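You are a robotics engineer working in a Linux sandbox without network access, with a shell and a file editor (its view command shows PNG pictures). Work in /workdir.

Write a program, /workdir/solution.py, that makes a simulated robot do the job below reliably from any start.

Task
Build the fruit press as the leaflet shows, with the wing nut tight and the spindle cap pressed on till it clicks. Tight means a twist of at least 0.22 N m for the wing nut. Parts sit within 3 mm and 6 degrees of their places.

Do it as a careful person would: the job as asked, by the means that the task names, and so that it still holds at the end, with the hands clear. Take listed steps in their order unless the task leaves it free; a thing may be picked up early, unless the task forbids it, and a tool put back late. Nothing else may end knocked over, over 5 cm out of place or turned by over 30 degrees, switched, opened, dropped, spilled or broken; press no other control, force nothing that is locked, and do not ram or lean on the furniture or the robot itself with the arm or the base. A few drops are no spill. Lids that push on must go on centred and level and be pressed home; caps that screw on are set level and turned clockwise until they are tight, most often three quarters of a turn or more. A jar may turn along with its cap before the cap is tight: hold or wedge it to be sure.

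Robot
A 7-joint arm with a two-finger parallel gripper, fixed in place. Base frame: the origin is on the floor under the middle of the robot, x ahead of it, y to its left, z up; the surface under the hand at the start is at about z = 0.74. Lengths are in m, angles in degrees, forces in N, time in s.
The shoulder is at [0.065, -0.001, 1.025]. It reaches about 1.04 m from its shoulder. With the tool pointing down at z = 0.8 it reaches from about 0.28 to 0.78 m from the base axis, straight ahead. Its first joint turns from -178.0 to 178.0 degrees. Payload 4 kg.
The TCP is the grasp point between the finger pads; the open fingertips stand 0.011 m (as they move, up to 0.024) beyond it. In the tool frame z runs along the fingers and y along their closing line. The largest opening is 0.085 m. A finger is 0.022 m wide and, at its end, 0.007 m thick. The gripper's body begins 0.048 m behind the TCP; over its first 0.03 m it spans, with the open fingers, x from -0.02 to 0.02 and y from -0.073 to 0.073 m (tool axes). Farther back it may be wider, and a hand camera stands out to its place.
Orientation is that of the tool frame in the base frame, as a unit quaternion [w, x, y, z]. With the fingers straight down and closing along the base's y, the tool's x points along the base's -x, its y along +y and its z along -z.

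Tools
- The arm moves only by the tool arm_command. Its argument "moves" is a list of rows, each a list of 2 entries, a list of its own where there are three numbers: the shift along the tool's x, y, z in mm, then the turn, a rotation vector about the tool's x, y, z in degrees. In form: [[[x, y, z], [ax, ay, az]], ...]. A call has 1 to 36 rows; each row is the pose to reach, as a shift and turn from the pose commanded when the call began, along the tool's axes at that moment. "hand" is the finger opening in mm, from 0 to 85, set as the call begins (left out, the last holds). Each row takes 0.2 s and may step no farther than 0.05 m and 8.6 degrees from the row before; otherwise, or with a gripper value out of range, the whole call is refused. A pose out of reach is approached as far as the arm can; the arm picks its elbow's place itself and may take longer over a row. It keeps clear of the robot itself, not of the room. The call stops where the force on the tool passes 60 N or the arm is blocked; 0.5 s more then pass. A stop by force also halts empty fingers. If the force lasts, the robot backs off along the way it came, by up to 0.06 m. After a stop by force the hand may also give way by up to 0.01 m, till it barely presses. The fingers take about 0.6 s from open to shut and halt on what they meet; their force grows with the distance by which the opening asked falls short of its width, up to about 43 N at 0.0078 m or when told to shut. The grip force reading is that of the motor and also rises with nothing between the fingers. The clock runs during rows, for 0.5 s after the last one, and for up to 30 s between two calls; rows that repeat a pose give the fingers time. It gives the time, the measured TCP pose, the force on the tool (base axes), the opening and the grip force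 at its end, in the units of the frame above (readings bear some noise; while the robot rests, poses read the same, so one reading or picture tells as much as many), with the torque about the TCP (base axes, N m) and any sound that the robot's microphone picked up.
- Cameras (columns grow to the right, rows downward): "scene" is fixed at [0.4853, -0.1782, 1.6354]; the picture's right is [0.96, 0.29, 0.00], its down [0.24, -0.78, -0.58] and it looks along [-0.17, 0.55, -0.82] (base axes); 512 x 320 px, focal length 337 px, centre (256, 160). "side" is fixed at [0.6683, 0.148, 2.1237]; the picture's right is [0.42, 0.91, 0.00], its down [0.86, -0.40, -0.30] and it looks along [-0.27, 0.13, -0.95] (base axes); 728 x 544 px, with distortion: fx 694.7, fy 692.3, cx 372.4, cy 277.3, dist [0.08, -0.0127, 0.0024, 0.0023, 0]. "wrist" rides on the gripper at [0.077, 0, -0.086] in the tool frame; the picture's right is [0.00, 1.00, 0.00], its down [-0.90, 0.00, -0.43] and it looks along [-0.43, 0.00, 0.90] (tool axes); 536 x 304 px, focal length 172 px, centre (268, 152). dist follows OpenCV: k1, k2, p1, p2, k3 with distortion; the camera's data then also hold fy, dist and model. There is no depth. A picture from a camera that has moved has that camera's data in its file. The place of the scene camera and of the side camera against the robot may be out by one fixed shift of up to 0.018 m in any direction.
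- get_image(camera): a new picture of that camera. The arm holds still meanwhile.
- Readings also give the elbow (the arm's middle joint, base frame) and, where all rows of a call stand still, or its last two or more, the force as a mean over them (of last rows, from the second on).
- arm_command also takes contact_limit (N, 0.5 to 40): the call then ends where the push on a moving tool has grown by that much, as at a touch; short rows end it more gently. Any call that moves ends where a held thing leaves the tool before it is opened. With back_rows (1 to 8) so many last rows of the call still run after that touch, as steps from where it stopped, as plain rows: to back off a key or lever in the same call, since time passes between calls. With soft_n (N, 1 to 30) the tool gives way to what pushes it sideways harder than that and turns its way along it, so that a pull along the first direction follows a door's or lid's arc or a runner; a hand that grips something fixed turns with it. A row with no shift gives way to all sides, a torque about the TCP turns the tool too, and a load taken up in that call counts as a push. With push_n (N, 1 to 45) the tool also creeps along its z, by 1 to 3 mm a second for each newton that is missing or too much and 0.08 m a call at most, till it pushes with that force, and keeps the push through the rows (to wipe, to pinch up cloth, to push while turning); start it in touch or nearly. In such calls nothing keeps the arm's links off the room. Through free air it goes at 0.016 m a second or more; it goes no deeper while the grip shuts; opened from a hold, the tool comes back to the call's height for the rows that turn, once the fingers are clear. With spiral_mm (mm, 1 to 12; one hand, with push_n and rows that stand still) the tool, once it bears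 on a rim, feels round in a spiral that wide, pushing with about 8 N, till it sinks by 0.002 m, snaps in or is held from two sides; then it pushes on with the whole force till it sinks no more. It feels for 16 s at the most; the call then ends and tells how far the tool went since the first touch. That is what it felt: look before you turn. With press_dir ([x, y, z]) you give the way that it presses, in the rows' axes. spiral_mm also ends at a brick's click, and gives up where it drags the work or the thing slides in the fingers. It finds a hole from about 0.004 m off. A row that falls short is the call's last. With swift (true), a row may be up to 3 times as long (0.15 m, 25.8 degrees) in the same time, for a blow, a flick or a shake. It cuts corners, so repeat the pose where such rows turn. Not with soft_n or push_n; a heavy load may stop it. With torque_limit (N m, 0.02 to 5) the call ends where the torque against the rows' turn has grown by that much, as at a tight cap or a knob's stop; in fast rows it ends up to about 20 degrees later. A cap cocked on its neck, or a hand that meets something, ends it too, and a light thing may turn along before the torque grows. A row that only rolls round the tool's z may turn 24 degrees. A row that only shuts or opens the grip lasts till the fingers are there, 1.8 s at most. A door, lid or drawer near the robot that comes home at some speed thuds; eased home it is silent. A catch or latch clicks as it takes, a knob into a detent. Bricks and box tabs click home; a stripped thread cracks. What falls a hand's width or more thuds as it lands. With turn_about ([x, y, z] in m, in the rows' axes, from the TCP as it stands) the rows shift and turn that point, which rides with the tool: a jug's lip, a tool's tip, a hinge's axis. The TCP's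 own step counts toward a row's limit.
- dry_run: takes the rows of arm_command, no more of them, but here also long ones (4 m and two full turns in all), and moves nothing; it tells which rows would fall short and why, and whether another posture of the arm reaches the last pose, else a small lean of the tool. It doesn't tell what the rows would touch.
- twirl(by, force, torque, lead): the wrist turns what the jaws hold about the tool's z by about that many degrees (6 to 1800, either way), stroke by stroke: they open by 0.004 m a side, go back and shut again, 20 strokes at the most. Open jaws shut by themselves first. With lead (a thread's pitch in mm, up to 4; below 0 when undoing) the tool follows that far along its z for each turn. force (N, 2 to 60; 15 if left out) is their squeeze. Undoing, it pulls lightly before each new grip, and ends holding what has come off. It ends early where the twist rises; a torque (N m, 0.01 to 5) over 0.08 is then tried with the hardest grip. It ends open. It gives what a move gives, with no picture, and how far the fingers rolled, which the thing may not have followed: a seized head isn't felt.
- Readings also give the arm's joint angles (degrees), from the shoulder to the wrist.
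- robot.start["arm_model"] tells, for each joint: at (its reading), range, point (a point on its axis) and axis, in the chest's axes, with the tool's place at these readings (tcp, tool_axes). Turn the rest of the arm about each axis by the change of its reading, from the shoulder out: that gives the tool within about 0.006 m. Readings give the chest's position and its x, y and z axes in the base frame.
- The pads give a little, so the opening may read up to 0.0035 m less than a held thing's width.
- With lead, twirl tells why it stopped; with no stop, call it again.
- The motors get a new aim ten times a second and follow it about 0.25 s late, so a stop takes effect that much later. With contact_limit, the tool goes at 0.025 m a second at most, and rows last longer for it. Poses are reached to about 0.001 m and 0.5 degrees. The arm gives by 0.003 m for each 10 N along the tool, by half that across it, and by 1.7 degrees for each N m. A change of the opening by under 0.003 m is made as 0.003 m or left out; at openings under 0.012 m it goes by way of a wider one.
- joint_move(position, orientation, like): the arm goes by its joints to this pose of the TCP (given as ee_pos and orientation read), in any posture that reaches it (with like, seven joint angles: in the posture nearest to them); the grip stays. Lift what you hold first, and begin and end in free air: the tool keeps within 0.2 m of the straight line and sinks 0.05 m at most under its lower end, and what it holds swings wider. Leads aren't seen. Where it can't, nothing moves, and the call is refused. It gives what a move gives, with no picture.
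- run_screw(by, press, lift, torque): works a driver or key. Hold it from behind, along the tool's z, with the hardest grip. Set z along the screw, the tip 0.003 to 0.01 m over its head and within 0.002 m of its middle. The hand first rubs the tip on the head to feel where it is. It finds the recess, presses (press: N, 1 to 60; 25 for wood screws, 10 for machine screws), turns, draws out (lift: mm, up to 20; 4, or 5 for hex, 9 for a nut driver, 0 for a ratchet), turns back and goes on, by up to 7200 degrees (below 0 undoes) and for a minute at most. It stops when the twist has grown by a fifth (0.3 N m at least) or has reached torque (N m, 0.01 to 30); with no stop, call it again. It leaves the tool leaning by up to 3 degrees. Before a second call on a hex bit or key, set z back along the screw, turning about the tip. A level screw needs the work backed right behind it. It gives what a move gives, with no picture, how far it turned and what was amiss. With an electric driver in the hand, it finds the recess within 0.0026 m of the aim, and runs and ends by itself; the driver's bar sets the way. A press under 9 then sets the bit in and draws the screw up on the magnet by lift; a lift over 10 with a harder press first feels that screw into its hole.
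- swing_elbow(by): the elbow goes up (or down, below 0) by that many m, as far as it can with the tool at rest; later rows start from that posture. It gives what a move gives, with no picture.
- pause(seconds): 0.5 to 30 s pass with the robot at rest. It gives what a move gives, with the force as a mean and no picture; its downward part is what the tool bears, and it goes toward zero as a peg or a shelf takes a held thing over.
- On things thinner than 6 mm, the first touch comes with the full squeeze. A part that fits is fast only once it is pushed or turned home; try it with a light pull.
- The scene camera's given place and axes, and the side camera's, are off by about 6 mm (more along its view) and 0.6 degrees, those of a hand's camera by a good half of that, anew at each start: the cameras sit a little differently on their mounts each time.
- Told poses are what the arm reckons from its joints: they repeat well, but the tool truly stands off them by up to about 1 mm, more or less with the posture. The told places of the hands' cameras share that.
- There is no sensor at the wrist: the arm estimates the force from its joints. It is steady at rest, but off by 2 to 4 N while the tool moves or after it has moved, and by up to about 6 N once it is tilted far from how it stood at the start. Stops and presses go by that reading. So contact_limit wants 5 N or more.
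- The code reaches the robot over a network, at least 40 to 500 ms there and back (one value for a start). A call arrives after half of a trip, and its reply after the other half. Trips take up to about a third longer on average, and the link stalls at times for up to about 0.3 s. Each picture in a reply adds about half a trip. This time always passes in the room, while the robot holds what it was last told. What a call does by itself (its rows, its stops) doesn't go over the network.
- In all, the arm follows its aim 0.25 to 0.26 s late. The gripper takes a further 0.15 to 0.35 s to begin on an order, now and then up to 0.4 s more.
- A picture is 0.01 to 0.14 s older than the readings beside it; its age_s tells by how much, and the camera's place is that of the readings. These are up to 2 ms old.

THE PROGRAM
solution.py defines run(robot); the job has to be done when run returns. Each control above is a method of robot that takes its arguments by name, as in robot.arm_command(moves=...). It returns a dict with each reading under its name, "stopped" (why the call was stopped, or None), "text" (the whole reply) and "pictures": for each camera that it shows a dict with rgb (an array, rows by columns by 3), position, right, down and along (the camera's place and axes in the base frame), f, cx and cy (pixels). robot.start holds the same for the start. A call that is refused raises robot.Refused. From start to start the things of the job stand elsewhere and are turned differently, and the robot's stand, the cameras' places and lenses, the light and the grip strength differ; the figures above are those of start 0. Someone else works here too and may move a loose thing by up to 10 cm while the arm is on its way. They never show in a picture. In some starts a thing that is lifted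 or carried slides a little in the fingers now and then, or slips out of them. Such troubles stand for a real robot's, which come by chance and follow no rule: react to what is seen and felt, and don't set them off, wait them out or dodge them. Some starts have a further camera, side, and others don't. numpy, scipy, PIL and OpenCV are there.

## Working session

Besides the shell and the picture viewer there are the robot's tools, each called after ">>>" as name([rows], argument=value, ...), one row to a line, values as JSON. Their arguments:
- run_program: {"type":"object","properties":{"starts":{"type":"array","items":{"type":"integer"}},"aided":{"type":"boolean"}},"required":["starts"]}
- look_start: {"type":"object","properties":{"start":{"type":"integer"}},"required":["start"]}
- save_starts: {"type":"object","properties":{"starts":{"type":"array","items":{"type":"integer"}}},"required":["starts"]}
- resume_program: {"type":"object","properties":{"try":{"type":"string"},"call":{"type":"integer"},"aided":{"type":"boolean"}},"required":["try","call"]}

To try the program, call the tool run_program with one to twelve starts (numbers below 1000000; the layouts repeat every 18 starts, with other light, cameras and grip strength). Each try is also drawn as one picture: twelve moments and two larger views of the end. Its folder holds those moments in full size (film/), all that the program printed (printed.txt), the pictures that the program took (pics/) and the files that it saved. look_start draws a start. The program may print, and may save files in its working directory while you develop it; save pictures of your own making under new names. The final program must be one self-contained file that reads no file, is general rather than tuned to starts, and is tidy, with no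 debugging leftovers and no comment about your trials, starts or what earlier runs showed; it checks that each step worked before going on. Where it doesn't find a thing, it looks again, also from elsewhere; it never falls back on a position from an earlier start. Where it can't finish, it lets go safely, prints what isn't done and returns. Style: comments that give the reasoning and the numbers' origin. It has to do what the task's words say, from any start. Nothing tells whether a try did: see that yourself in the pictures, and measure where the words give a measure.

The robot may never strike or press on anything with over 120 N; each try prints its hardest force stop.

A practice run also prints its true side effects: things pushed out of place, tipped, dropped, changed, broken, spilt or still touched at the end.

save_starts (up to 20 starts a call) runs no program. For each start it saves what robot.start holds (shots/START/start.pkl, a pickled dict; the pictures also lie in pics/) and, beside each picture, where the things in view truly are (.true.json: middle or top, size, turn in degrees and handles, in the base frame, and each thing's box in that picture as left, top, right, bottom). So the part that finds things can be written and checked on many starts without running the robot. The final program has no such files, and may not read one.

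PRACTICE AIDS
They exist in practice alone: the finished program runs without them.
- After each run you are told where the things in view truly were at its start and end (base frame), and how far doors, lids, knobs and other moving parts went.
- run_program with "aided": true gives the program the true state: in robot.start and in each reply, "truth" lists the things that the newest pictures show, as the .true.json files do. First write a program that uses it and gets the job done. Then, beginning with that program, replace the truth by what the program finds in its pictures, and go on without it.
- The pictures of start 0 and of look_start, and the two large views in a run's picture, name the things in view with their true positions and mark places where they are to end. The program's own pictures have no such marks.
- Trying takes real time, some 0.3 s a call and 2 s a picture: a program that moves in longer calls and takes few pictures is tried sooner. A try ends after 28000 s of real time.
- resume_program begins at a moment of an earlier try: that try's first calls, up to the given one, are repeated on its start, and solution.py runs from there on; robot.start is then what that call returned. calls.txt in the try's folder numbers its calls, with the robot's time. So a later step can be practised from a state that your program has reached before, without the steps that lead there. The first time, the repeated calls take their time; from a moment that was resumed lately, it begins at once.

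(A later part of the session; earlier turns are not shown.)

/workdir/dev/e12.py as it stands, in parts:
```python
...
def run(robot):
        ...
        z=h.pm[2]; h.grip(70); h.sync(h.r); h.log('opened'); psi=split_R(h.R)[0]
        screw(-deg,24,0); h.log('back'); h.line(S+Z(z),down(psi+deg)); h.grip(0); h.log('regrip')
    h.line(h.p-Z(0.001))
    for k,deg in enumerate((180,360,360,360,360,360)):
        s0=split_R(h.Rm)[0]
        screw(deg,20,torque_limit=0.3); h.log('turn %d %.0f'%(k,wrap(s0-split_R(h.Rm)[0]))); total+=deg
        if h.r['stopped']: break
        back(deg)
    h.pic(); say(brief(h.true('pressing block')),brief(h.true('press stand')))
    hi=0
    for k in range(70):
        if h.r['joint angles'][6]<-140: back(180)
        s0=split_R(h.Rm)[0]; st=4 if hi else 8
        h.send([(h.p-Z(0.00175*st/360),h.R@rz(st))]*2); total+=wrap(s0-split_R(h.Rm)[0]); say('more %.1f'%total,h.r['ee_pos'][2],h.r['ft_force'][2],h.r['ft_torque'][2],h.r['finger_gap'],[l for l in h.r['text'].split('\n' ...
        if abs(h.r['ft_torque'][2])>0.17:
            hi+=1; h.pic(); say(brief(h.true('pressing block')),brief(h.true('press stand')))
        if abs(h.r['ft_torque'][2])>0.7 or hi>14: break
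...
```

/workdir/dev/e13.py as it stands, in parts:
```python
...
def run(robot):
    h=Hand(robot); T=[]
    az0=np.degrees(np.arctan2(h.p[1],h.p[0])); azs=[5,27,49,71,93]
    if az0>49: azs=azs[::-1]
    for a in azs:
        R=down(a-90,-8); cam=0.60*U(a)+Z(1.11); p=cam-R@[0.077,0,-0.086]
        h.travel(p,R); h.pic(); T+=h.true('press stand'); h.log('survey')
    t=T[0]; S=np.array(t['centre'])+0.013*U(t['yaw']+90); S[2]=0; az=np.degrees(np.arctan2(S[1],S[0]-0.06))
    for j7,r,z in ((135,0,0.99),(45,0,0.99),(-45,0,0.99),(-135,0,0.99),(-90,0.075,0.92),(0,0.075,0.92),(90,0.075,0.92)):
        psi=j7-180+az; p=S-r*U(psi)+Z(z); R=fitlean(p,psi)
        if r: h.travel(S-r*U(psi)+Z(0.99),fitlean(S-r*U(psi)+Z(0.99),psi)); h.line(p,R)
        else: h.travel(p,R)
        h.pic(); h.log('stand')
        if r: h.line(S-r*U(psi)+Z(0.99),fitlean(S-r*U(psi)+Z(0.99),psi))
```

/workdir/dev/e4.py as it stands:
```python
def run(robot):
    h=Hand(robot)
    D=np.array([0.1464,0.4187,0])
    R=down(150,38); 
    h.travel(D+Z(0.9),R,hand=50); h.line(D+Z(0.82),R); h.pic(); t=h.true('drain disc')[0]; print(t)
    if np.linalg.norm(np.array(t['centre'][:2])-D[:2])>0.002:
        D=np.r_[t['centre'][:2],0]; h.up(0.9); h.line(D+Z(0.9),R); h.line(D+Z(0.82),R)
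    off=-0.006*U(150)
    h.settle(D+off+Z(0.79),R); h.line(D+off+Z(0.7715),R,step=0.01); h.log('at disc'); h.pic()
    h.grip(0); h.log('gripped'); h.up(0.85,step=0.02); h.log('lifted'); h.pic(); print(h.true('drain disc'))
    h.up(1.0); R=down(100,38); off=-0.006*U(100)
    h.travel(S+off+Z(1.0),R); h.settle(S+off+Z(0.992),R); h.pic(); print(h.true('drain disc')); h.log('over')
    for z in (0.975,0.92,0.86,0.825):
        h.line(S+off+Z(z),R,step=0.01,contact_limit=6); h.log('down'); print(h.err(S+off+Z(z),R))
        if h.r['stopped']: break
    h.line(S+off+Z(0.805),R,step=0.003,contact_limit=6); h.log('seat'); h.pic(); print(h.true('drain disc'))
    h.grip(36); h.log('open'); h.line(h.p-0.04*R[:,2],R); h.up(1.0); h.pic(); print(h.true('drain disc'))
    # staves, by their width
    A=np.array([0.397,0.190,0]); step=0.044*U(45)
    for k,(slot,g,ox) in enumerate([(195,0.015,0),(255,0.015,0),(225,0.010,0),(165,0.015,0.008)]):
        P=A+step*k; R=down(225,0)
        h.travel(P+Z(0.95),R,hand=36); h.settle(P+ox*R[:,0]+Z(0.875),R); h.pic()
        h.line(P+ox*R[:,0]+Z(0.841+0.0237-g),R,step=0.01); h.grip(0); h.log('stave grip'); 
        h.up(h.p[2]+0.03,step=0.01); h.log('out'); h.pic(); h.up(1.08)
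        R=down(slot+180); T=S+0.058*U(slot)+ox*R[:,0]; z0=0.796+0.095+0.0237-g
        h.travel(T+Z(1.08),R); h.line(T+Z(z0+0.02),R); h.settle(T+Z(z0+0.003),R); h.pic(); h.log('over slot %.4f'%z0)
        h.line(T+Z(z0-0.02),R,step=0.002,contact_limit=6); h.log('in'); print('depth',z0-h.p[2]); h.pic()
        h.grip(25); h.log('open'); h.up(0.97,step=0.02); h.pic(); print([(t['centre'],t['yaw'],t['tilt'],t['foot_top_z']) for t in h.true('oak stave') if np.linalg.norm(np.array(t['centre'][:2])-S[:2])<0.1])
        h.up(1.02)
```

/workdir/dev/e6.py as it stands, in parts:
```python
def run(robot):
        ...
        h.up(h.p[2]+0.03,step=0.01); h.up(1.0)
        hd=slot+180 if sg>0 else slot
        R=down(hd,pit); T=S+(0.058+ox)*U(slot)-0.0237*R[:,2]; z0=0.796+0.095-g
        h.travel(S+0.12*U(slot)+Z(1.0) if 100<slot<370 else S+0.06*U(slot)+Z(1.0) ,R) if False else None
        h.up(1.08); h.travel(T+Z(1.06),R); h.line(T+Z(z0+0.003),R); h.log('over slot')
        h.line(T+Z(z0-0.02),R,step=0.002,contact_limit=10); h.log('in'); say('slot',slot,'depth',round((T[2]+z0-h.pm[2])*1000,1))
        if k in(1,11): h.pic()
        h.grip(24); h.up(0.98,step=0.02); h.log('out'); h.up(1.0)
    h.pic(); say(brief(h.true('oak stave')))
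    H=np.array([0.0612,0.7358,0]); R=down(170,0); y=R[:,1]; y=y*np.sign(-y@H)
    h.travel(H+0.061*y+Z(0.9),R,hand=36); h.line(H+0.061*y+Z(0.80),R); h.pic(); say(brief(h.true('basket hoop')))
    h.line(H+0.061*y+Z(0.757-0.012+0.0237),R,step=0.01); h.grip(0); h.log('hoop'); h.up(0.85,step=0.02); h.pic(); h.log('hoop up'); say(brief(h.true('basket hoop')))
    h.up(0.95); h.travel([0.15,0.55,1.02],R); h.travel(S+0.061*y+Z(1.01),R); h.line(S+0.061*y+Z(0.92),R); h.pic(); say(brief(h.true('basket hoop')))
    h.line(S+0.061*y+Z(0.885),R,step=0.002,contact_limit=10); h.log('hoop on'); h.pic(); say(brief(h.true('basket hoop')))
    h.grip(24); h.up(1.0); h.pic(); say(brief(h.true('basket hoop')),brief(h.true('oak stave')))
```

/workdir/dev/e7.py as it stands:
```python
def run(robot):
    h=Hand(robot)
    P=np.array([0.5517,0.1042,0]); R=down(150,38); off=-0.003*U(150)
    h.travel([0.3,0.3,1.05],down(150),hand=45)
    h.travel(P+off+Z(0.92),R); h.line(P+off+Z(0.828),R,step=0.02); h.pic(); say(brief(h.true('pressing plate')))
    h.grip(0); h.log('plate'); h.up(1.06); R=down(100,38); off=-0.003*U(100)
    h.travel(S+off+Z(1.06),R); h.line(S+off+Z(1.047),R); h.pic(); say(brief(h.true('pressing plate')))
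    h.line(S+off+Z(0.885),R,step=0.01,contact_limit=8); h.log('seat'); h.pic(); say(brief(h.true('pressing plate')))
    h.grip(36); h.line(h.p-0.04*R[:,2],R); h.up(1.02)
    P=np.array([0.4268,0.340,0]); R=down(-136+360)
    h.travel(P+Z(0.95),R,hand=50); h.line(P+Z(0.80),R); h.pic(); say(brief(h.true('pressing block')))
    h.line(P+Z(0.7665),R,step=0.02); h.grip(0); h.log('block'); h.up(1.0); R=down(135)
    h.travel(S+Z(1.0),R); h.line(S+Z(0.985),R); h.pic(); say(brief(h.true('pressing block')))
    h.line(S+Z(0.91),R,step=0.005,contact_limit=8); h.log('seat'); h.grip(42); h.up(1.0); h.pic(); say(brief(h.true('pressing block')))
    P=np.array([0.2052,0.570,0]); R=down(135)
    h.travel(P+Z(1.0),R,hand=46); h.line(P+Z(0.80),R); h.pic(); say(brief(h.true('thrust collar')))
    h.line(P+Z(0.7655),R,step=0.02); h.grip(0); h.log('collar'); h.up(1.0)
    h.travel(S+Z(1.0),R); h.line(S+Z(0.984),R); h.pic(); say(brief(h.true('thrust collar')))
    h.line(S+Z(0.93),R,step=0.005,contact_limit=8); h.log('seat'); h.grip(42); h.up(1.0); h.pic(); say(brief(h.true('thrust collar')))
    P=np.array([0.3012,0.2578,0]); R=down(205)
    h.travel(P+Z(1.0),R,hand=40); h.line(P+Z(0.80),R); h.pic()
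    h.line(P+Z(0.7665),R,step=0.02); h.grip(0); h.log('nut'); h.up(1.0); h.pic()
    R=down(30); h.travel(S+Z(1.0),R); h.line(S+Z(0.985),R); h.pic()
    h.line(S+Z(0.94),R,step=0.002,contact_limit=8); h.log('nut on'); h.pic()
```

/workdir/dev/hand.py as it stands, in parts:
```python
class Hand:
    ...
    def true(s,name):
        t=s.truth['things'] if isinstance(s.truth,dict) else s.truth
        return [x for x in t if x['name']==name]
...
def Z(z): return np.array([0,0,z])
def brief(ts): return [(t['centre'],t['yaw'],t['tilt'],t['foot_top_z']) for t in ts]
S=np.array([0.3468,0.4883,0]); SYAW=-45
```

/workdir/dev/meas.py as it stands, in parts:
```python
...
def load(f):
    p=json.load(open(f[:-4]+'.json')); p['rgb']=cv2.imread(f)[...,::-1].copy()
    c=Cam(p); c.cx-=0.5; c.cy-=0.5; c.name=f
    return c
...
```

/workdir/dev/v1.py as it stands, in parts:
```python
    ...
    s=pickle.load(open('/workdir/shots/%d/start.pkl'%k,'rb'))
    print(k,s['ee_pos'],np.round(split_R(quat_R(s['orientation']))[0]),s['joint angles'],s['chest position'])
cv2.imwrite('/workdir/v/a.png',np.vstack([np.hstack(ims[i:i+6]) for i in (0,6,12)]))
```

View /workdir/v/a.png

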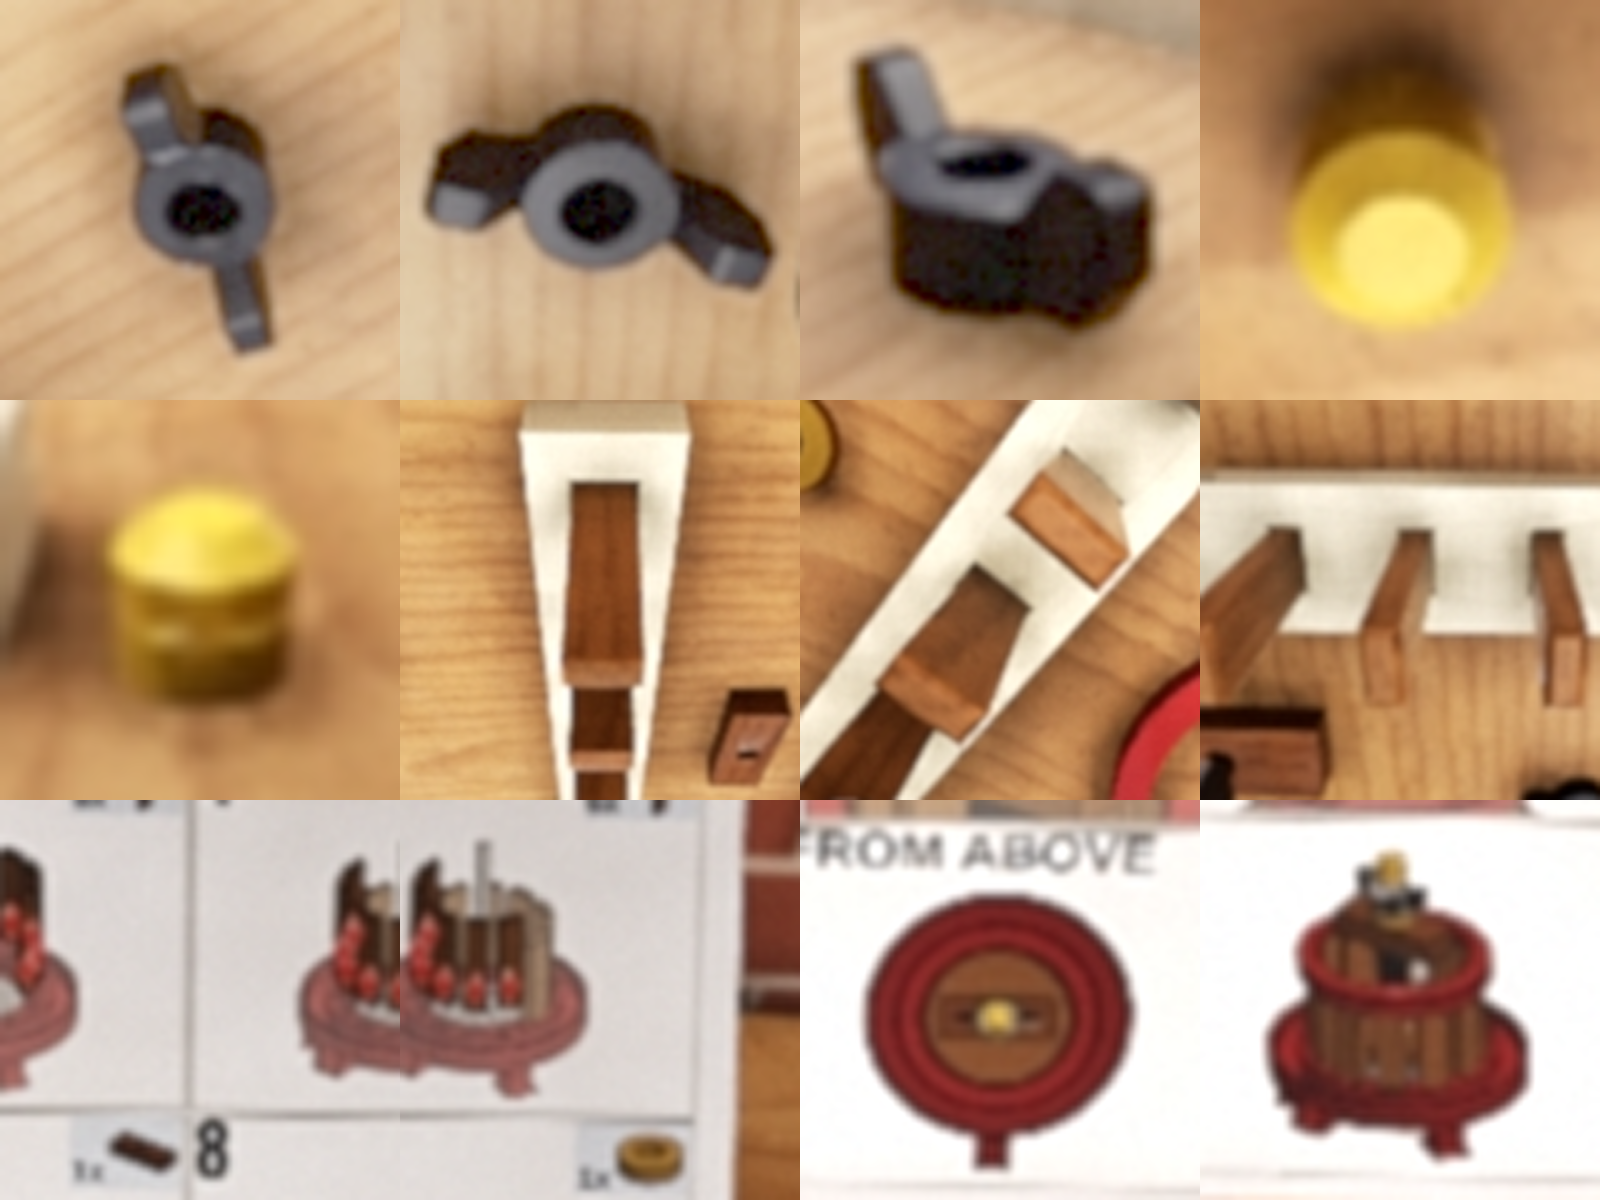

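```bash
mkdir -p /workdir/src; cd /workdir/src; cat > p1_geometry.py <<'EOF'
"""Builds the fruit press as its leaflet shows.

Order of the leaflet: drain disc, six staves on the side away from the spout, the other six,
hoop, pressing plate, block (across the spout's direction), thrust collar, wing nut, cap.

Everything is found with the wrist camera.  A sweep over the bench finds the parts by colour and
shape; just before each grip and each insertion a close picture is matched to the parts' edges.
Grips and paths are chosen against a model of the hand, the arm's reach and all things seen.

Lengths are in m and angles in degrees.  Poses are 4 x 4 matrices in the base frame.
"""
import copy
import itertools

import cv2
import numpy as np
from numpy.linalg import inv, norm
from scipy.spatial.transform import Rotation

X, Y, Z = np.eye(3)


# ---------------------------------------------------------------------------------------- poses

def shift(x=0.0, y=0.0, z=0.0):
    T = np.eye(4)
    T[:3, 3] = x, y, z
    return T


def spin(axis, angle=1.0):
    T = np.eye(4)
    T[:3, :3] = cv2.Rodrigues(np.radians(angle) * np.asarray(axis, float))[0]
    return T


def about(point, T):
    """The motion T, made about a point instead of the origin."""
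    return shift(*point) @ T @ shift(*-np.asarray(point))


def nudge(x):
    """A small motion from three shifts and a rotation vector."""
    return shift(*x[:3]) @ spin(x[3:6])


def carry(T, points):
    return np.asarray(points) @ T[:3, :3].T + T[:3, 3]


def turn_between(A, B):
    """Rotation vector from pose A to pose B, in A's axes."""
    return Rotation.from_matrix(A[:3, :3].T @ B[:3, :3]).as_rotvec(degrees=True)


def apart(A, B):
    return norm(A[:3, 3] - B[:3, 3])


def wrap(angle, period=360):
    return (angle + period / 2) % period - period / 2


def bearing(v):
    return np.degrees(np.arctan2(v[1], v[0]))


def toward(angle):
    return np.array([np.cos(np.radians(angle)), np.sin(np.radians(angle)), 0.0])


def tilt_of(T):
    return np.degrees(np.arccos(np.clip(T[2, 2], -1, 1)))


def tipping(a, b):
    """The shortest rotation vector that takes the unit vector a to b."""
    axis = np.cross(a, b)
    return axis / max(norm(axis), 1e-12) * np.degrees(np.arctan2(norm(axis), a @ b))


def steps(low, high, step):
    """Middles of equal pieces, none longer than step, from low to high."""
    n = max(1, int(np.ceil((high - low) / step)))
    return low + (np.arange(n) + 0.5) * (high - low) / n


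def ticks(low, high, step):
    """Evenly spaced values from low to high, both included, no more than step apart."""
    return np.linspace(low, high, max(1, int(np.ceil(abs(high - low) / step - 1e-9))) + 1)


def grid(*axes):
    return np.stack(np.meshgrid(*axes, indexing="ij"), -1).reshape(-1, len(axes))


def circle(radius, z, step):
    a = steps(0, 2 * np.pi, min(0.5, step / max(radius, 1e-6)))
    return np.c_[radius * np.cos(a), radius * np.sin(a), np.full(len(a), z)]


# --------------------------------------------------------------------------------------- solids
# Things are lists of boxes and tubes.  The same solids give the edges to match in a picture,
# tell what hides what, and keep the hand off things.

class Solid:
    SKIN = 0.0003    # a solid must not hide its own edges, so rays meet it this much inside
    hollow = False   # a pocket or bore: only its mouth is seen, and it is in nothing's way

    def moved(self, T):
        other = copy.copy(self)
        other.at = T @ self.at
        other.back = inv(other.at)
        return other

    def distance(self, points):
        q = self.outside(carry(self.back, points))
        return norm(np.maximum(q, 0), axis=-1) + np.minimum(q.max(-1), 0)

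    def hides(self, points, eye):
        start = carry(self.back, points)
        ray = carry(self.back, eye) - start
        return self.crossed(start, np.where(abs(ray) < 1e-9, 1e-9, ray))

    def edges(self, eye, step):
        points, along = self.local_edges(carry(self.back, eye), step)
        return carry(self.at, points), along @ self.at[:3, :3].T

    def surface(self, step):
        return carry(self.at, self.local_surface(step))


class Box(Solid):
    def __init__(self, size, at, colour=None, hollow=False):
        self.half, self.colour, self.hollow = np.array(size) / 2, colour, hollow
        self.at, self.back, self.bound = at, inv(at), norm(self.half)

    def outside(self, p):
        return abs(p) - self.half

    def crossed(self, start, ray):
        half = self.half - self.SKIN
        a, b = (-half - start) / ray, (half - start) / ray
        return np.maximum(np.minimum(a, b).max(1), 0) < np.minimum(np.maximum(a, b).min(1), 1)

    def local_edges(self, eye, step):
        points, along = [], []
        for k, half in enumerate(self.half):
            axes = [[-h, h] for h in self.half]
            axes[k] = steps(-half + 0.0015, half - 0.0015, step)   # corners are blurred
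            points.append(grid(*axes))
            along.append(np.tile(np.eye(3)[k], (len(points[-1]), 1)))
        points, along = np.vstack(points), np.vstack(along)
        keep = (points[:, 2] == self.half[2]) | (not self.hollow)
        return points[keep], along[keep]

    def local_surface(self, step):
        p = grid(*[ticks(-h, h, step) for h in self.half])
        return p[(abs(p) > self.half - 1e-9).any(1)]


class Tube(Solid):
    """A cylinder along z, with or without a bore."""

    def __init__(self, radius, low, high, colour=None, bore=0.0, hollow=False, at=shift()):
        self.radius, self.bore, self.half = radius, bore, (high - low) / 2
        self.colour, self.hollow, self.bound = colour, hollow, np.hypot(radius, self.half)
        self.at = at @ shift(z=(low + high) / 2)
        self.back = inv(self.at)

    def outside(self, p):
        r = np.hypot(p[..., 0], p[..., 1])
        side = np.maximum(r - self.radius, self.bore - r) if self.bore else r - self.radius
        return np.stack([side, abs(p[..., 2]) - self.half], -1)

    def crossed(self, start, ray):
        def within(radius):
            a = (ray[:, :2] ** 2).sum(1)
            middle = -(start[:, :2] * ray[:, :2]).sum(1) / a
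            half = np.sqrt(np.maximum(middle ** 2 - ((start[:, :2] ** 2).sum(1) - radius ** 2) / a, 0))
            return middle - half, middle + half

        ends = (np.array([[-1], [1]]) * (self.half - self.SKIN) - start[:, 2]) / ray[:, 2]
        enter, leave = within(self.radius - self.SKIN)
        enter = np.maximum(np.maximum(enter, ends.min(0)), 0)
        leave = np.minimum(np.minimum(leave, ends.max(0)), 1)
        open_from, open_to = within(self.bore + self.SKIN if self.bore else 0)
        return (enter < leave) & ((enter < open_from) | (leave > open_to))

    def local_edges(self, eye, step):
        rims = [(self.radius, self.half)]
        if not self.hollow:
            rims += [(self.radius, -self.half)] + [(self.bore, s * self.half) for s in (1, -1) if self.bore]
        points = np.vstack([circle(r, z, step) for r, z in rims])
        along = np.cross(Z, points)
        along /= norm(along, axis=1)[:, None]
        if not self.hollow and norm(eye[:2]) > self.radius and self.half > 0.003:
            # the two lines where the side turns away from the eye
            opening = np.degrees(np.arccos(self.radius / norm(eye[:2])))
            heights = steps(-self.half + 0.0015, self.half - 0.0015, step)[:, None] * Z
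            for side in (1, -1):
                points = np.vstack([points, self.radius * toward(bearing(eye) + side * opening) + heights])
                along = np.vstack([along, np.tile(Z, (len(heights), 1))])
        return points, along

    def local_surface(self, step):
        rings = [(r, z) for r in ticks(self.bore, self.radius, step) for z in (-self.half, self.half)]
        rings += [(self.radius, z) for z in ticks(-self.half, self.half, step)[1:-1]]
        return np.vstack([circle(r, z, step) for r, z in rings])


def placed(shape, T):
    return [solid.moved(T) for solid in shape]


def hidden(points, eye, solids):
    out = np.zeros(len(points), bool)
    for solid in solids:
        if not solid.hollow and len(points):
            out |= solid.hides(points, eye)
    return out


EOF
cat > p2_shapes.py <<'EOF'
# ------------------------------------------------------------------------------ the press's kit
# Sizes were measured in close pictures and by touch.  Each thing's origin is the middle of its
# underside, with z up when it stands as it does in the press.

BENCH = 0.74
SLOT_CIRCLE, SLOT_MOUTH, SLOT_FLOOR = 0.058, 0.056, 0.042
SPINDLE_TOP = 0.215
STAVE = np.array([0.010, 0.022, 0.095])   # x is its thickness, which is radial in the press
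RACK_PITCH, RACK_FLOOR, RACK_TOP = 0.044, 0.006, 0.020

# Places of the staves in the stand's frame, whose -y is the spout.  The leaflet begins with
# the first six.
SLOTS = [spin(Z, 30 * k) @ shift(SLOT_CIRCLE, 0, SLOT_FLOOR) for k in range(12)]
POCKETS = [shift((k - 2.5) * RACK_PITCH, 0, RACK_FLOOR) for k in range(6)]


def socket(seat):
    """The hole for a stave: 14 mm deep, with 0.5 mm of play all round."""
    return Box((0.011, 0.023, 0.014), seat @ shift(z=0.007), hollow=True)


SHAPES = {
    "stand": [Tube(0.094, 0.030, 0.060, "red", bore=0.091),
              Tube(0.091, 0.030, 0.040, "red"),
              Tube(0.070, 0.040, SLOT_MOUTH, "red", bore=0.048),
              Box((0.026, 0.028, 0.012), shift(0, -0.106, 0.044), "red"),
              Tube(0.005, 0.040, SPINDLE_TOP)] + [socket(s) for s in SLOTS],
    "rack": [Box((0.262, 0.044, RACK_TOP), shift(z=RACK_TOP / 2), "pale")] + [socket(p) for p in POCKETS],
    "stave": [Box(STAVE, shift(z=STAVE[2] / 2), "wood")],
    "disc": [Tube(0.045, 0, 0.003, "pale"), Tube(0.012, 0.003, 0.024, "pale", bore=0.0065)],
    "hoop": [Tube(0.069, 0, 0.013, "red", bore=0.065), Tube(0.069, 0.013, 0.017, "red", bore=0.053)],
    "plate": [Tube(0.050, 0, 0.015), Tube(0.012, 0.015, 0.085, "black", bore=0.0065)],
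    "block": [Box((0.080, 0.032, 0.020), shift(z=0.010), "wood"), Tube(0.0065, 0, 0.020, hollow=True)],
    "collar": [Tube(0.016, 0, 0.010, "brass", bore=0.0065)],
    "nut": [Tube(0.012, 0, 0.014, "black", bore=0.006)]
    + [Box((0.016, 0.006, 0.014), spin(Z, a) @ shift(0.0185, 0, 0.0135) @ spin(Y, -30), "black") for a in (0, 180)],
    "cap": [Tube(0.0105, 0, 0.0135, "yellow"), Tube(0.006, 0.0135, 0.018, "yellow")],
}


# ------------------------------------------------------------------------------------- the hand

def fingertip(gap):
    """How far the tips stand beyond the TCP.  The fingers swing on links 57 mm long, which
    gives the stated 11 mm when open and 24 mm when shut."""
    return np.sqrt(0.0571 ** 2 - (gap / 2 - 0.0055) ** 2) - 0.0328


def hand_shape(gap):
    """The gripper, its camera and the wrist in the tool frame, as seen in the fixed cameras."""
    def box(x, y, z):
        return Box([b - a for a, b in (x, y, z)], shift(*[(a + b) / 2 for a, b in (x, y, z)]))

    def link(a, b, width):
        run = np.subtract(b, a)
        at = shift(0, *np.add(a, b) / 2) @ spin(X, np.degrees(np.arctan2(run[1], run[0])))
        return Box((width, norm(run) + 0.008, 0.012), at)

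    y, tip = gap / 2, fingertip(gap)
    swing = np.radians(40.4) - np.arcsin((y - 0.0055) / 0.0571)
    knee = 0.0306 + 0.0317 * np.cos(swing - 0.12), -0.0838 + 0.0317 * np.sin(swing - 0.12)
    finger = [box((-0.011, 0.011), (y, y + 0.007), (tip - 0.0375, tip)),
              box((-0.0065, 0.0065), (y + 0.007, y + 0.013), (tip - 0.0375, tip - 0.006)),
              link((y + 0.0072, tip - 0.0445), (y + 0.0251, tip - 0.051), 0.027),
              link((0.0127, -0.0773), (y + 0.0072, tip - 0.0445), 0.039),
              link((y + 0.0251, tip - 0.051), knee, 0.027),
              link((0.0306, -0.0838), knee, 0.027)]
    body = [box((-0.02, 0.02), (-0.02, 0.02), (-0.078, -0.048)),
            box((-0.03, 0.03), (-0.0375, 0.0375), (-0.096, -0.078)),
            Tube(0.0375, -0.140, -0.096), Tube(0.047, -0.355, -0.140),
            box((-0.054, -0.033), (-0.017, 0.017), (-0.125, -0.085)),
            box((0.0375, 0.079), (-0.045, 0.045), (-0.178, -0.128)),
            box((0.0675, 0.0975), (-0.022, 0.022), (-0.128, -0.083))]
    return finger + placed(finger, spin(Z, 180)) + body


def hand_in_view(gap):
    """What of the hand its own camera sees: the fingers and the palm."""
    return hand_shape(gap)[:14]


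EOF
cat > p3_vision.py <<'EOF'
# --------------------------------------------------------------------------------------- vision

def ramp(v, zero, one):
    return np.clip((v - zero) / (one - zero), 0, 1)


def colour_maps(rgb):
    """How much each pixel looks like each material, from 0 to 1.

    Light and colour cast vary, so colours are log ratios against the bench's wood.  The limits
    lie midway between what the materials and the bench show.
    """
    log = np.log(cv2.GaussianBlur(rgb.astype(np.float32), (0, 0), 0.6) + 8)
    tones = np.stack([log[..., 0] - log[..., 1], log[..., 1] - log[..., 2], log[..., 1]], -1)
    orange = (abs(tones - (0.29, 0.6, 5.0)) < (0.17, 0.3, 0.8)).all(-1)
    bench = np.median(tones[orange], 0) if orange.sum() > 3000 else (0.29, 0.45, 5.0)
    red, yellow, light = np.moveaxis(tones - bench, -1, 0)
    maps = {
        "red": ramp(red - yellow, 0.55, 0.85) * ramp(red, 0.3, 0.45) * ramp(light, -2.6, -2.2),
        "black": ramp(light, -0.5, -0.9) * ramp(red + yellow, 0.15, -0.15),
        "wood": ramp(red, 0.08, 0.2) * ramp(red, 0.8, 0.6) * ramp(yellow, -0.28, -0.15) * ramp(light, -0.05, -0.35),
        "pale": ramp(red + yellow, -0.22, -0.38) * ramp(red, -0.08, -0.16) * ramp(light, -0.8, -0.5),
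        "yellow": ramp(yellow - 2 * red, 0.25, 0.5) * ramp(yellow, -0.05, 0.15),
        "bench": ramp(np.hypot(red, 0.7 * yellow), 0.24, 0.14) * ramp(light, -1.0, -0.6),
    }
    maps["brass"] = np.maximum(maps["yellow"], ramp(red, -0.12, -0.2) * ramp(light, 0.15, 0.35))   # it may gleam
    return {name: m.astype(np.float32) for name, m in maps.items()}


def sample(image, uv, method=cv2.INTER_LINEAR):
    """The image's values at any array of pixel positions; 0 outside it."""
    flat = uv.reshape(-1, 2).astype(np.float32)
    rows = np.pad(flat, ((0, -len(flat) % 1024), (0, 0))).reshape(-1, 1024, 2)
    values = cv2.remap(image, rows, None, method)
    return values.reshape(-1, *image.shape[2:])[:len(flat)].reshape(uv.shape[:-1] + image.shape[2:])


class View:
    """One picture of the wrist camera, with where the camera and the hand were."""

    def __init__(self, picture, tool, gap, mount):
        self.rgb, self.tool, self.gap = np.asarray(picture["rgb"]), tool, gap
        self.told = shift(*picture["position"])
        axes = np.array([picture[k] for k in ("right", "down", "along")], float).T
        self.told[:3, :3] = Rotation.from_matrix(axes).as_matrix()
        self.focal = np.array([picture["f"], picture.get("fy", picture["f"])])
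        self.centre = np.array([picture["cx"], picture["cy"]]) - 0.5   # told from the pixel's corner
        self.linear = ((self.rgb / 255.0) ** 2.2).astype(np.float32)   # edges blur evenly in linear light
        self.colours = colour_maps(self.rgb)
        self.hand = placed(hand_in_view(gap), tool)
        self.remount(mount)
        self.clear = np.ones(self.rgb.shape[:2], np.float32)
        for solid in self.hand:
            corners = np.clip(self.project(solid.surface(1.0)), -2000, 2000).astype(np.int32)
            cv2.fillConvexPoly(self.clear, cv2.convexHull(corners), 0)
        self.clear = cv2.erode(self.clear, np.ones((9, 9)), borderValue=0)

    def remount(self, mount):
        """mount: how the camera really sits against where it is told to be."""
        self.pose = self.told @ nudge(mount)
        self.eye = self.pose[:3, 3]

    def project(self, points):
        q = (points - self.eye) @ self.pose[:3, :3]
        return self.focal * q[..., :2] / np.maximum(q[..., 2:], 1e-3) + self.centre

    def rays(self, uv):
        return np.c_[(uv - self.centre) / self.focal, np.ones(len(uv))] @ self.pose[:3, :3].T

    def edges(self, solids, around):
        """Points on the solids' edges that this picture shows, and the edges' directions."""
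        step = max(0.002, 2.5 * norm(solids[0].at[:3, 3] - self.eye) / self.focal[0])   # some 2.5 px
        points, along = (np.vstack(a) for a in zip(*[s.edges(self.eye, step) for s in solids]))
        uv = self.project(points)
        keep = ((uv > 6) & (uv < np.array(self.rgb.shape[1::-1]) - 7)).all(1)
        keep &= norm(self.project(points + 0.001 * along) - uv, axis=1) > 0.1   # not seen end-on
        keep[keep] = ~hidden(points[keep], self.eye, solids + around + self.hand)
        return points[keep], along[keep]

    def across(self, points, along):
        uv = self.project(points)
        run = self.project(points + 1e-4 * along) - uv
        return uv, run[:, ::-1] * (-1, 1) / norm(run, axis=1)[:, None]

    def contrast(self, uv, normal, offsets):
        """Relative change of colour over 1.5 px along the normals, at offsets 0.5 px apart."""
        line = np.arange(offsets[0] - 0.75, offsets[-1] + 1, 0.5)[:, None] * normal[:, None] + uv[:, None]
        side = normal[:, None, ::-1] * (-0.6, 0.6)
        profile = sum(sample(self.linear, line + s * side, cv2.INTER_CUBIC) for s in (-1, 1)) / 2
        return norm(profile[:, 3:] - profile[:, :-3], axis=2), norm(profile, axis=2)

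    def snap(self, points, along, span):
        """For each edge point, the clearest edge of the picture within span px across it."""
        uv, normal = self.across(points, along)
        offsets = np.arange(-span - 0.5, span + 0.75, 0.5)
        change, level = self.contrast(uv, normal, offsets)
        before, here, after = change[:, :-2], change[:, 1:-1], change[:, 2:]
        strength = here / (np.maximum(level[:, 1:-4], level[:, 4:-1]) + 0.01) * (here >= before) * (here > after)
        best = (strength * np.exp(-0.5 * (offsets[1:-1] / span) ** 2)).argmax(1)
        a, b, c, strength = (m[np.arange(len(uv)), best] for m in (before, here, after, strength))
        offset = offsets[1:-1][best] + np.clip(0.25 * (a - c) / np.minimum(a - 2 * b + c, -1e-9), -0.5, 0.5)
        # wood grain and noise stay under a contrast of 0.1
        return uv + offset[:, None] * normal, normal, ramp(strength, 0.06, 0.25)


def solve(misses, x, spread, scale):
    """A few steps of robust least squares.  misses(x) gives px errors and their weights; spread
    is how far each unknown is believed to lie from 0, and scale the error that counts as large."""
    for _ in range(3):
        error, weight = misses(x)
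        slope = np.stack([(misses(x + 0.01 * d)[0] - error) / 0.01 for d in np.diag(spread) if d.any()], 1)
        weight = weight / (1 + (error / scale) ** 2) / 0.5 ** 2    # an edge point is good to 0.5 px
        free = spread > 0
        normal = slope.T @ (slope * weight[:, None]) + np.eye(free.sum())
        x = x.copy()
        x[free] -= spread[free] * np.linalg.solve(normal, slope.T @ (weight * error) + x[free] / spread[free])
    error, weight = misses(x)
    return x, np.mean((weight > 0.3) & (abs(error) < 0.7))


def fit(views, shape, T, spread, around=(), pivot=None, spans=(3, 2, 1.5)):
    """Moves a thing from the pose T till its edges lie on the pictures' edges.

    spread tells how far it may be off along and about the axes of the frame pivot.
    Gives the pose and the share of its visible edges that were matched.
    """
    pivot = shift(*T[:3, 3]) if pivot is None else pivot
    local, spread, x, share = inv(pivot) @ T, np.array(spread, float), np.zeros(6), 0.0
    for span in spans:
        now = pivot @ nudge(x) @ local
        matches = []
        for view in views:
            points, along = view.edges(placed(shape, now), list(around))
            if len(points) > 5:
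                matches.append((view, carry(inv(now), points), *view.snap(points, along, span)))
        if not matches:
            return T, 0.0

        def misses(x):
            pose = pivot @ nudge(x) @ local
            error = [((v.project(carry(pose, p)) - uv) * n).sum(1) for v, p, uv, n, _ in matches]
            return np.concatenate(error), np.concatenate([m[4] for m in matches])

        x, share = solve(misses, x, spread, span / 4)
    return pivot @ nudge(x) @ local, share


def calibrate(views, T):
    """Finds the stand's pose and how the camera sits on its mount, from views all round it."""
    # the mount is stated to be off by about 3 mm and 0.35 degrees
    spread, x = np.array([0.003] * 3 + [0.4] * 3 + [0.01, 0.01, 0.0005, 0.1, 0.1, 5]), np.zeros(12)
    for span in (4, 3, 3, 2, 2, 1.5, 1.5):
        now, matches = T @ nudge(x[6:]), []
        for view in views:
            view.remount(x[:6])
            points, along = view.edges(placed(STAND_MARKS, now), placed(SHAPES["stand"], now))
            if len(points) > 5:
                matches.append((view, carry(inv(now), points), *view.snap(points, along, span)))

        def misses(x):
            error = []
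            for view, points, uv, normal, _ in matches:
                view.remount(x[:6])
                error.append(((view.project(carry(T @ nudge(x[6:]), points)) - uv) * normal).sum(1))
            return np.concatenate(error), np.concatenate([m[4] for m in matches])

        x, share = solve(misses, x, spread, span / 4)
    return x[:6], T @ nudge(x[6:]), share


STAND_MARKS = [socket(s) for s in SLOTS] + [Tube(r, 0.04, SLOT_MOUTH, hollow=True) for r in (0.048, 0.070)] \
    + [Tube(0.005, 0.2, SPINDLE_TOP, hollow=True)]


def footprint(shape, step):
    """Points of a shape with their colours, and points just beside it."""
    solids = [s for s in shape if not s.hollow]
    inside = {}
    for solid in solids:
        if solid.colour:
            inside.setdefault(solid.colour, []).append(solid.surface(step))
    return {c: np.vstack(p) for c, p in inside.items()}


EOF
cat > /workdir/dev/lib.py <<'EOF'
import sys,glob,json,time,pickle,os
import numpy as np, cv2
for f in sorted(glob.glob('/workdir/src/p[0-9]*.py')): exec(compile(open(f).read(),f,'exec'),globals())
np.set_printoptions(suppress=True,linewidth=200,precision=4)
CAM_IN_TOOL=None
def loadview(f,mount=np.zeros(6),gap=0.085):
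    p=json.load(open(f[:-4]+'.json')); p['rgb']=cv2.imread(f)[...,::-1].copy()
    C=shift(*p['position']); C[:3,:3]=Rotation.from_matrix(np.array([p['right'],p['down'],p['along']]).T).as_matrix()
    M=shift(0.077,0,-0.086); a=np.radians(25.6); M[:3,:3]=np.array([[0,1,0],[-np.cos(a),0,-np.sin(a)],[-np.sin(a),0,np.cos(a)]]).T
    v=View(p,C@inv(M),gap,mount); v.name=f; return v
def truth(k):
    out={}
    for cam in('side','scene','wrist'):
        for t in json.load(open('/workdir/shots/%d/pics/000_%s.true.json'%(k%18,cam)))['things']:
            n={'press stand':'stand','drain disc':'disc','pressing plate':'plate','basket hoop':'hoop','pressing block':'block','thrust collar':'collar','oak stave':'stave'}[t['name']]
            T=shift(t['centre'][0],t['centre'][1],t['foot_top_z'][0])@spin(Z,t['yaw']+(90 if n=='stave' else 0))
            if n=='stand': T=T@shift(0,0.013,0)
            if not any(apart(T,o)<0.005 for o in out.setdefault(n,[])): out[n].append(T)
    return out
def draw(v,P,k=4,pad=12,col=(0,255,0),gamma=0.8,P2=None):
    uv=v.project(P); x0,y0=np.maximum(uv.min(0)-pad,0).astype(int); x1,y1=(uv.max(0)+pad).astype(int)
    im=cv2.resize((255*(v.rgb[y0:y1,x0:x1,::-1]/255.)**gamma).astype(np.uint8),None,fx=k,fy=k,interpolation=cv2.INTER_CUBIC)
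    for u,w in (uv-[x0,y0]+.5)*k-.5: cv2.circle(im,(int(round(u)),int(round(w))),1,col,-1)
    if P2 is not None:
        for u,w in (v.project(P2)-[x0,y0]+.5)*k-.5: cv2.circle(im,(int(round(u)),int(round(w))),1,(255,0,0),-1)
    return im
def drawfit(v,shape,T,around=(),size=400,text=''):
    P=v.edges(placed(shape,T),list(around))[0]
    if len(P)<2: return np.zeros((size,size,3),np.uint8)
    uv=v.project(P); k=size/((uv.max(0)-uv.min(0)).max()+24)
    im=draw(v,P,k); cv2.putText(im,text,(2,14),0,0.5,(255,255,0),1); return im
def sheet(ims,cols,size=400,name='a'):
    out=[]
    for im in ims:
        s=size/max(im.shape[:2])
        if abs(s-1)>0.02: im=cv2.resize(im,None,fx=s,fy=s,interpolation=cv2.INTER_AREA if s<1 else cv2.INTER_CUBIC)
        o=np.zeros((size,size,3),np.uint8); im=im[:size,:size]; o[:im.shape[0],:im.shape[1]]=im; out.append(o)
    while len(out)%cols: out.append(np.zeros_like(out[0]))
    cv2.imwrite('/workdir/v/%s.png'%name,np.vstack([np.hstack(out[i:i+cols]) for i in range(0,len(out),cols)]))
def wrist(run): return sorted(glob.glob('/workdir/runs/%s/pics/*_wrist.png'%run))
EOF
cat > /workdir/dev/t1.py <<'EOF'
from lib import *
print(open(wrist('015_start1')[1][:-4]+'.json').read())
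ims=[]
for k in (1,2,4,5,7,11):
    vs=[loadview(f) for f in wrist('015_start%d'%k)[1:]]; T0=truth(k)['stand'][0]
    for name,idx in (('all',range(12)),('high4',[5,6,7,8]),('high3+s',[2,5,7,8]),('high4+s',[1,2,3,5,6,7,8]),('low3',[9,10,11]),('low3+s',[1,2,3,9,10,11])):
        t=time.time(); m,T,sh=calibrate([vs[i] for i in idx],T0@shift(0.002,-0.002))
        print(k,name.ljust(8),np.round(m*[1e3,1e3,1e3,1,1,1],2),np.round(1e3*(T[:3,3]-T0[:3,3]),2),round(wrap(bearing(T[:,0])-bearing(T0[:,0])),2),round(tilt_of(T),2),round(sh,2),round(time.time()-t,1))
        if name=='all': ma,Ta=m,T
    for v in vs: v.remount(ma)
    print('   per view',[tuple(np.round(1e3*(fit([v],STAND_MARKS,Ta,[.003,.003,0,0,0,2],placed(SHAPES['stand'],Ta))[0][:2,3]-Ta[:2,3]),1).tolist()) for v in vs[5:]])
    ims.append(drawfit(vs[9],SHAPES['stand'],Ta,size=530))
sheet(ims,3,530)
EOF
cd /workdir/dev; python3 t1.py
```

```text
{"position": [-0.0302, 0.5985, 1.1104], "right": [-0.0548, 0.9985, 0.0013], "down": [0.953, 0.0519, 0.2984], "along": [0.298, 0.0176, -0.9544], "f": 172.4, "cx": 268.0, "cy": 152.0, "age_s": 0.05}
1 all      [-3.13 -1.45 -2.6   0.1  -0.2   0.34] [-0.23 -0.54  0.41] 0.43 0.05 0.97 0.4
1 high4    [-3.38 -1.6  -2.18  0.12 -0.12  0.15] [-0.23 -0.58 -0.03] 0.64 0.04 0.98 0.2
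1 high3+s  [-3.11 -1.47 -2.35  0.12 -0.21  0.35] [-0.24 -0.56  0.22] 0.41 0.05 0.98 0.2
1 high4+s  [-3.26 -1.45 -2.72  0.09 -0.16  0.28] [-0.26 -0.6   0.54] 0.5 0.05 0.98 0.3
1 low3     [-2.02  0.91 -0.57  0.04  0.03  0.09] [-4.05 -0.66 -0.03] 0.68 0.05 0.53 0.1
1 low3+s   [-1.92 -3.01  0.98 -0.4  -0.2   1.38] [-0.52 -0.65  0.21] -0.86 0.23 0.66 0.2
   per view [(0.1, 0.0), (0.0, -0.1), (-0.1, 0.0), (-0.1, -0.2), (0.0, 0.1), (0.1, 0.1), (0.0, 0.1)]
2 all      [ 1.68 -1.38  1.12 -0.47 -0.05  0.12] [-0.19 -0.02  0.59] -0.1 0.04 0.98 0.4
2 high4    [ 1.24 -1.6   1.76 -0.44  0.05  0.03] [-0.12 -0.03  0.06] -0.01 0.02 0.99 0.2
2 high3+s  [ 1.66 -1.68  1.75 -0.46 -0.1   0.35] [-0.1  -0.03  0.08] -0.35 0.04 0.98 0.2
2 high4+s  [ 1.46 -1.54  1.17 -0.49 -0.02  0.19] [-0.14 -0.04  0.62] -0.18 0.02 0.98 0.3
2 low3     [ 2.49 -0.47  1.29 -0.22 -0.13  0.52] [-0.22 -0.02 -0.11] -0.51 0.06 0.97 0.1
2 low3+s   [ 2.03 -1.57  1.87 -0.48 -0.1   0.14] [-0.22 -0.04 -0.06] -0.1 0.05 0.97 0.2
   per view [(0.1, 0.1), (0.1, -0.1), (0.0, -0.2), (0.1, 0.2), (0.1, 0.1), (0.0, -0.1), (-0.3, -0.1)]
4 all      [-0.98  1.11  1.44  0.28 -0.21 -0.29] [ 0.01 -0.11 -0.05] 0.51 0.03 0.98 0.4
4 high4    [-0.36  1.15  1.38  0.28 -0.41  0.01] [0.03 0.09 0.01] 0.16 0.01 0.99 0.2
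4 high3+s  [-1.66  1.24  1.18  0.25  0.03 -0.88] [-0.02  0.22  0.15] 1.15 0.02 0.99 0.2
4 high4+s  [-0.97  1.08  1.5   0.29 -0.21 -0.33] [ 0.01  0.02 -0.27] 0.54 0.01 0.99 0.3
4 low3     [-0.54  1.2   1.5   0.29 -0.28 -0.14] [ 0.02 -0.21  0.03] 0.36 0.04 0.97 0.1
4 low3+s   [-0.93  1.15  1.4   0.29 -0.21 -0.23] [ 0.01 -0.2  -0.03] 0.44 0.0 0.98 0.2
   per view [(-0.1, 0.6), (0.1, -0.1), (0.0, 0.3), (0.2, -0.1), (-0.1, -0.0), (0.1, -0.1), (-0.1, -0.1)]
5 all      [ 2.19  4.41 -3.54  0.21  0.28  0.01] [ 0.66 -0.04 -0.94] 0.19 0.02 0.98 0.4
5 high4    [ 2.07  4.48 -4.1   0.17  0.29  0.14] [ 0.75 -0.01 -0.17] 0.05 0.07 0.98 0.2
5 high3+s  [ 3.11  3.28 -4.27  0.37 -0.42  0.64] [-1.59 -2.09 -0.43] -0.71 0.27 0.64 0.2
5 high4+s  [ 2.03  4.3  -3.46  0.19  0.32  0.02] [ 0.82 -0.   -0.75] 0.17 0.07 0.98 0.2
5 low3     [ 0.24  1.13 -5.43 -0.25  0.19  0.03] [-2.61 -0.5   0.42] 0.18 0.17 0.57 0.1
5 low3+s   [-0.61  3.68 -4.88  0.37  0.3  -0.24] [-2.92 -0.57 -0.28] 0.41 0.11 0.69 0.2
   per view [(0.2, 0.0), (-0.1, -0.2), (0.3, 0.1), (0.0, 0.1), (-0.1, -0.2), (-0.1, -0.1), (-0.4, 0.2)]
7 all      [-1.76 -3.45  1.1   0.08  0.12 -0.23] [ 0.17 -0.64  0.32] 0.01 0.06 0.99 0.4
7 high4    [-1.5  -3.65  1.38  0.08  0.03 -0.07] [ 0.17 -0.65  0.07] -0.18 0.07 0.99 0.2
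7 high3+s  [-1.6  -3.63  1.55  0.09  0.06 -0.07] [ 0.14 -0.66 -0.15] -0.15 0.08 0.99 0.2
7 high4+s  [-1.79 -3.61  1.    0.05  0.12 -0.22] [ 0.15 -0.67  0.37] -0.01 0.07 0.99 0.2
7 low3     [-1.14 -3.37  1.65  0.11  0.03 -0.01] [ 0.23 -0.59  0.02] -0.22 0.05 0.99 0.1
7 low3+s   [-1.89 -3.59  1.62  0.07  0.16 -0.19] [ 0.22 -0.61 -0.05] -0.02 0.04 0.98 0.2
   per view [(-0.0, 0.0), (0.1, -0.2), (0.1, -0.0), (-0.1, 0.1), (0.2, 0.0), (-0.0, -0.0), (-0.1, 0.2)]
11 all      [-1.58 -0.01 -2.07  0.23  0.09 -0.01] [-0.78  0.16 -1.6 ] 0.54 0.01 0.97 0.4
11 high4    [-0.94  0.6  -3.42  0.2  -0.05  0.15] [-0.99  0.19 -0.1 ] 0.35 0.06 0.98 0.2
11 high3+s  [-1.72  0.78 -2.99  0.27  0.19 -0.26] [-0.98  0.2  -0.79] 0.75 0.03 0.98 0.2
11 high4+s  [-1.23  0.75 -2.24  0.35  0.06 -0.14] [-0.85  0.2  -1.2 ] 0.63 0.03 0.97 0.2
11 low3     [-0.19 -0.01 -2.55  0.16 -0.14  0.48] [-0.87  0.15 -0.82] 0.0 0.06 0.98 0.1
11 low3+s   [-1.36  0.75 -2.86  0.35  0.02 -0.06] [-0.75  0.13 -0.97] 0.56 0.05 0.98 0.2
   per view [(-0.6, -0.0), (-0.1, -0.2), (-0.0, 0.3), (0.1, 0.1), (-0.0, 0.0), (0.2, -0.1), (-0.1, 0.1)]
```

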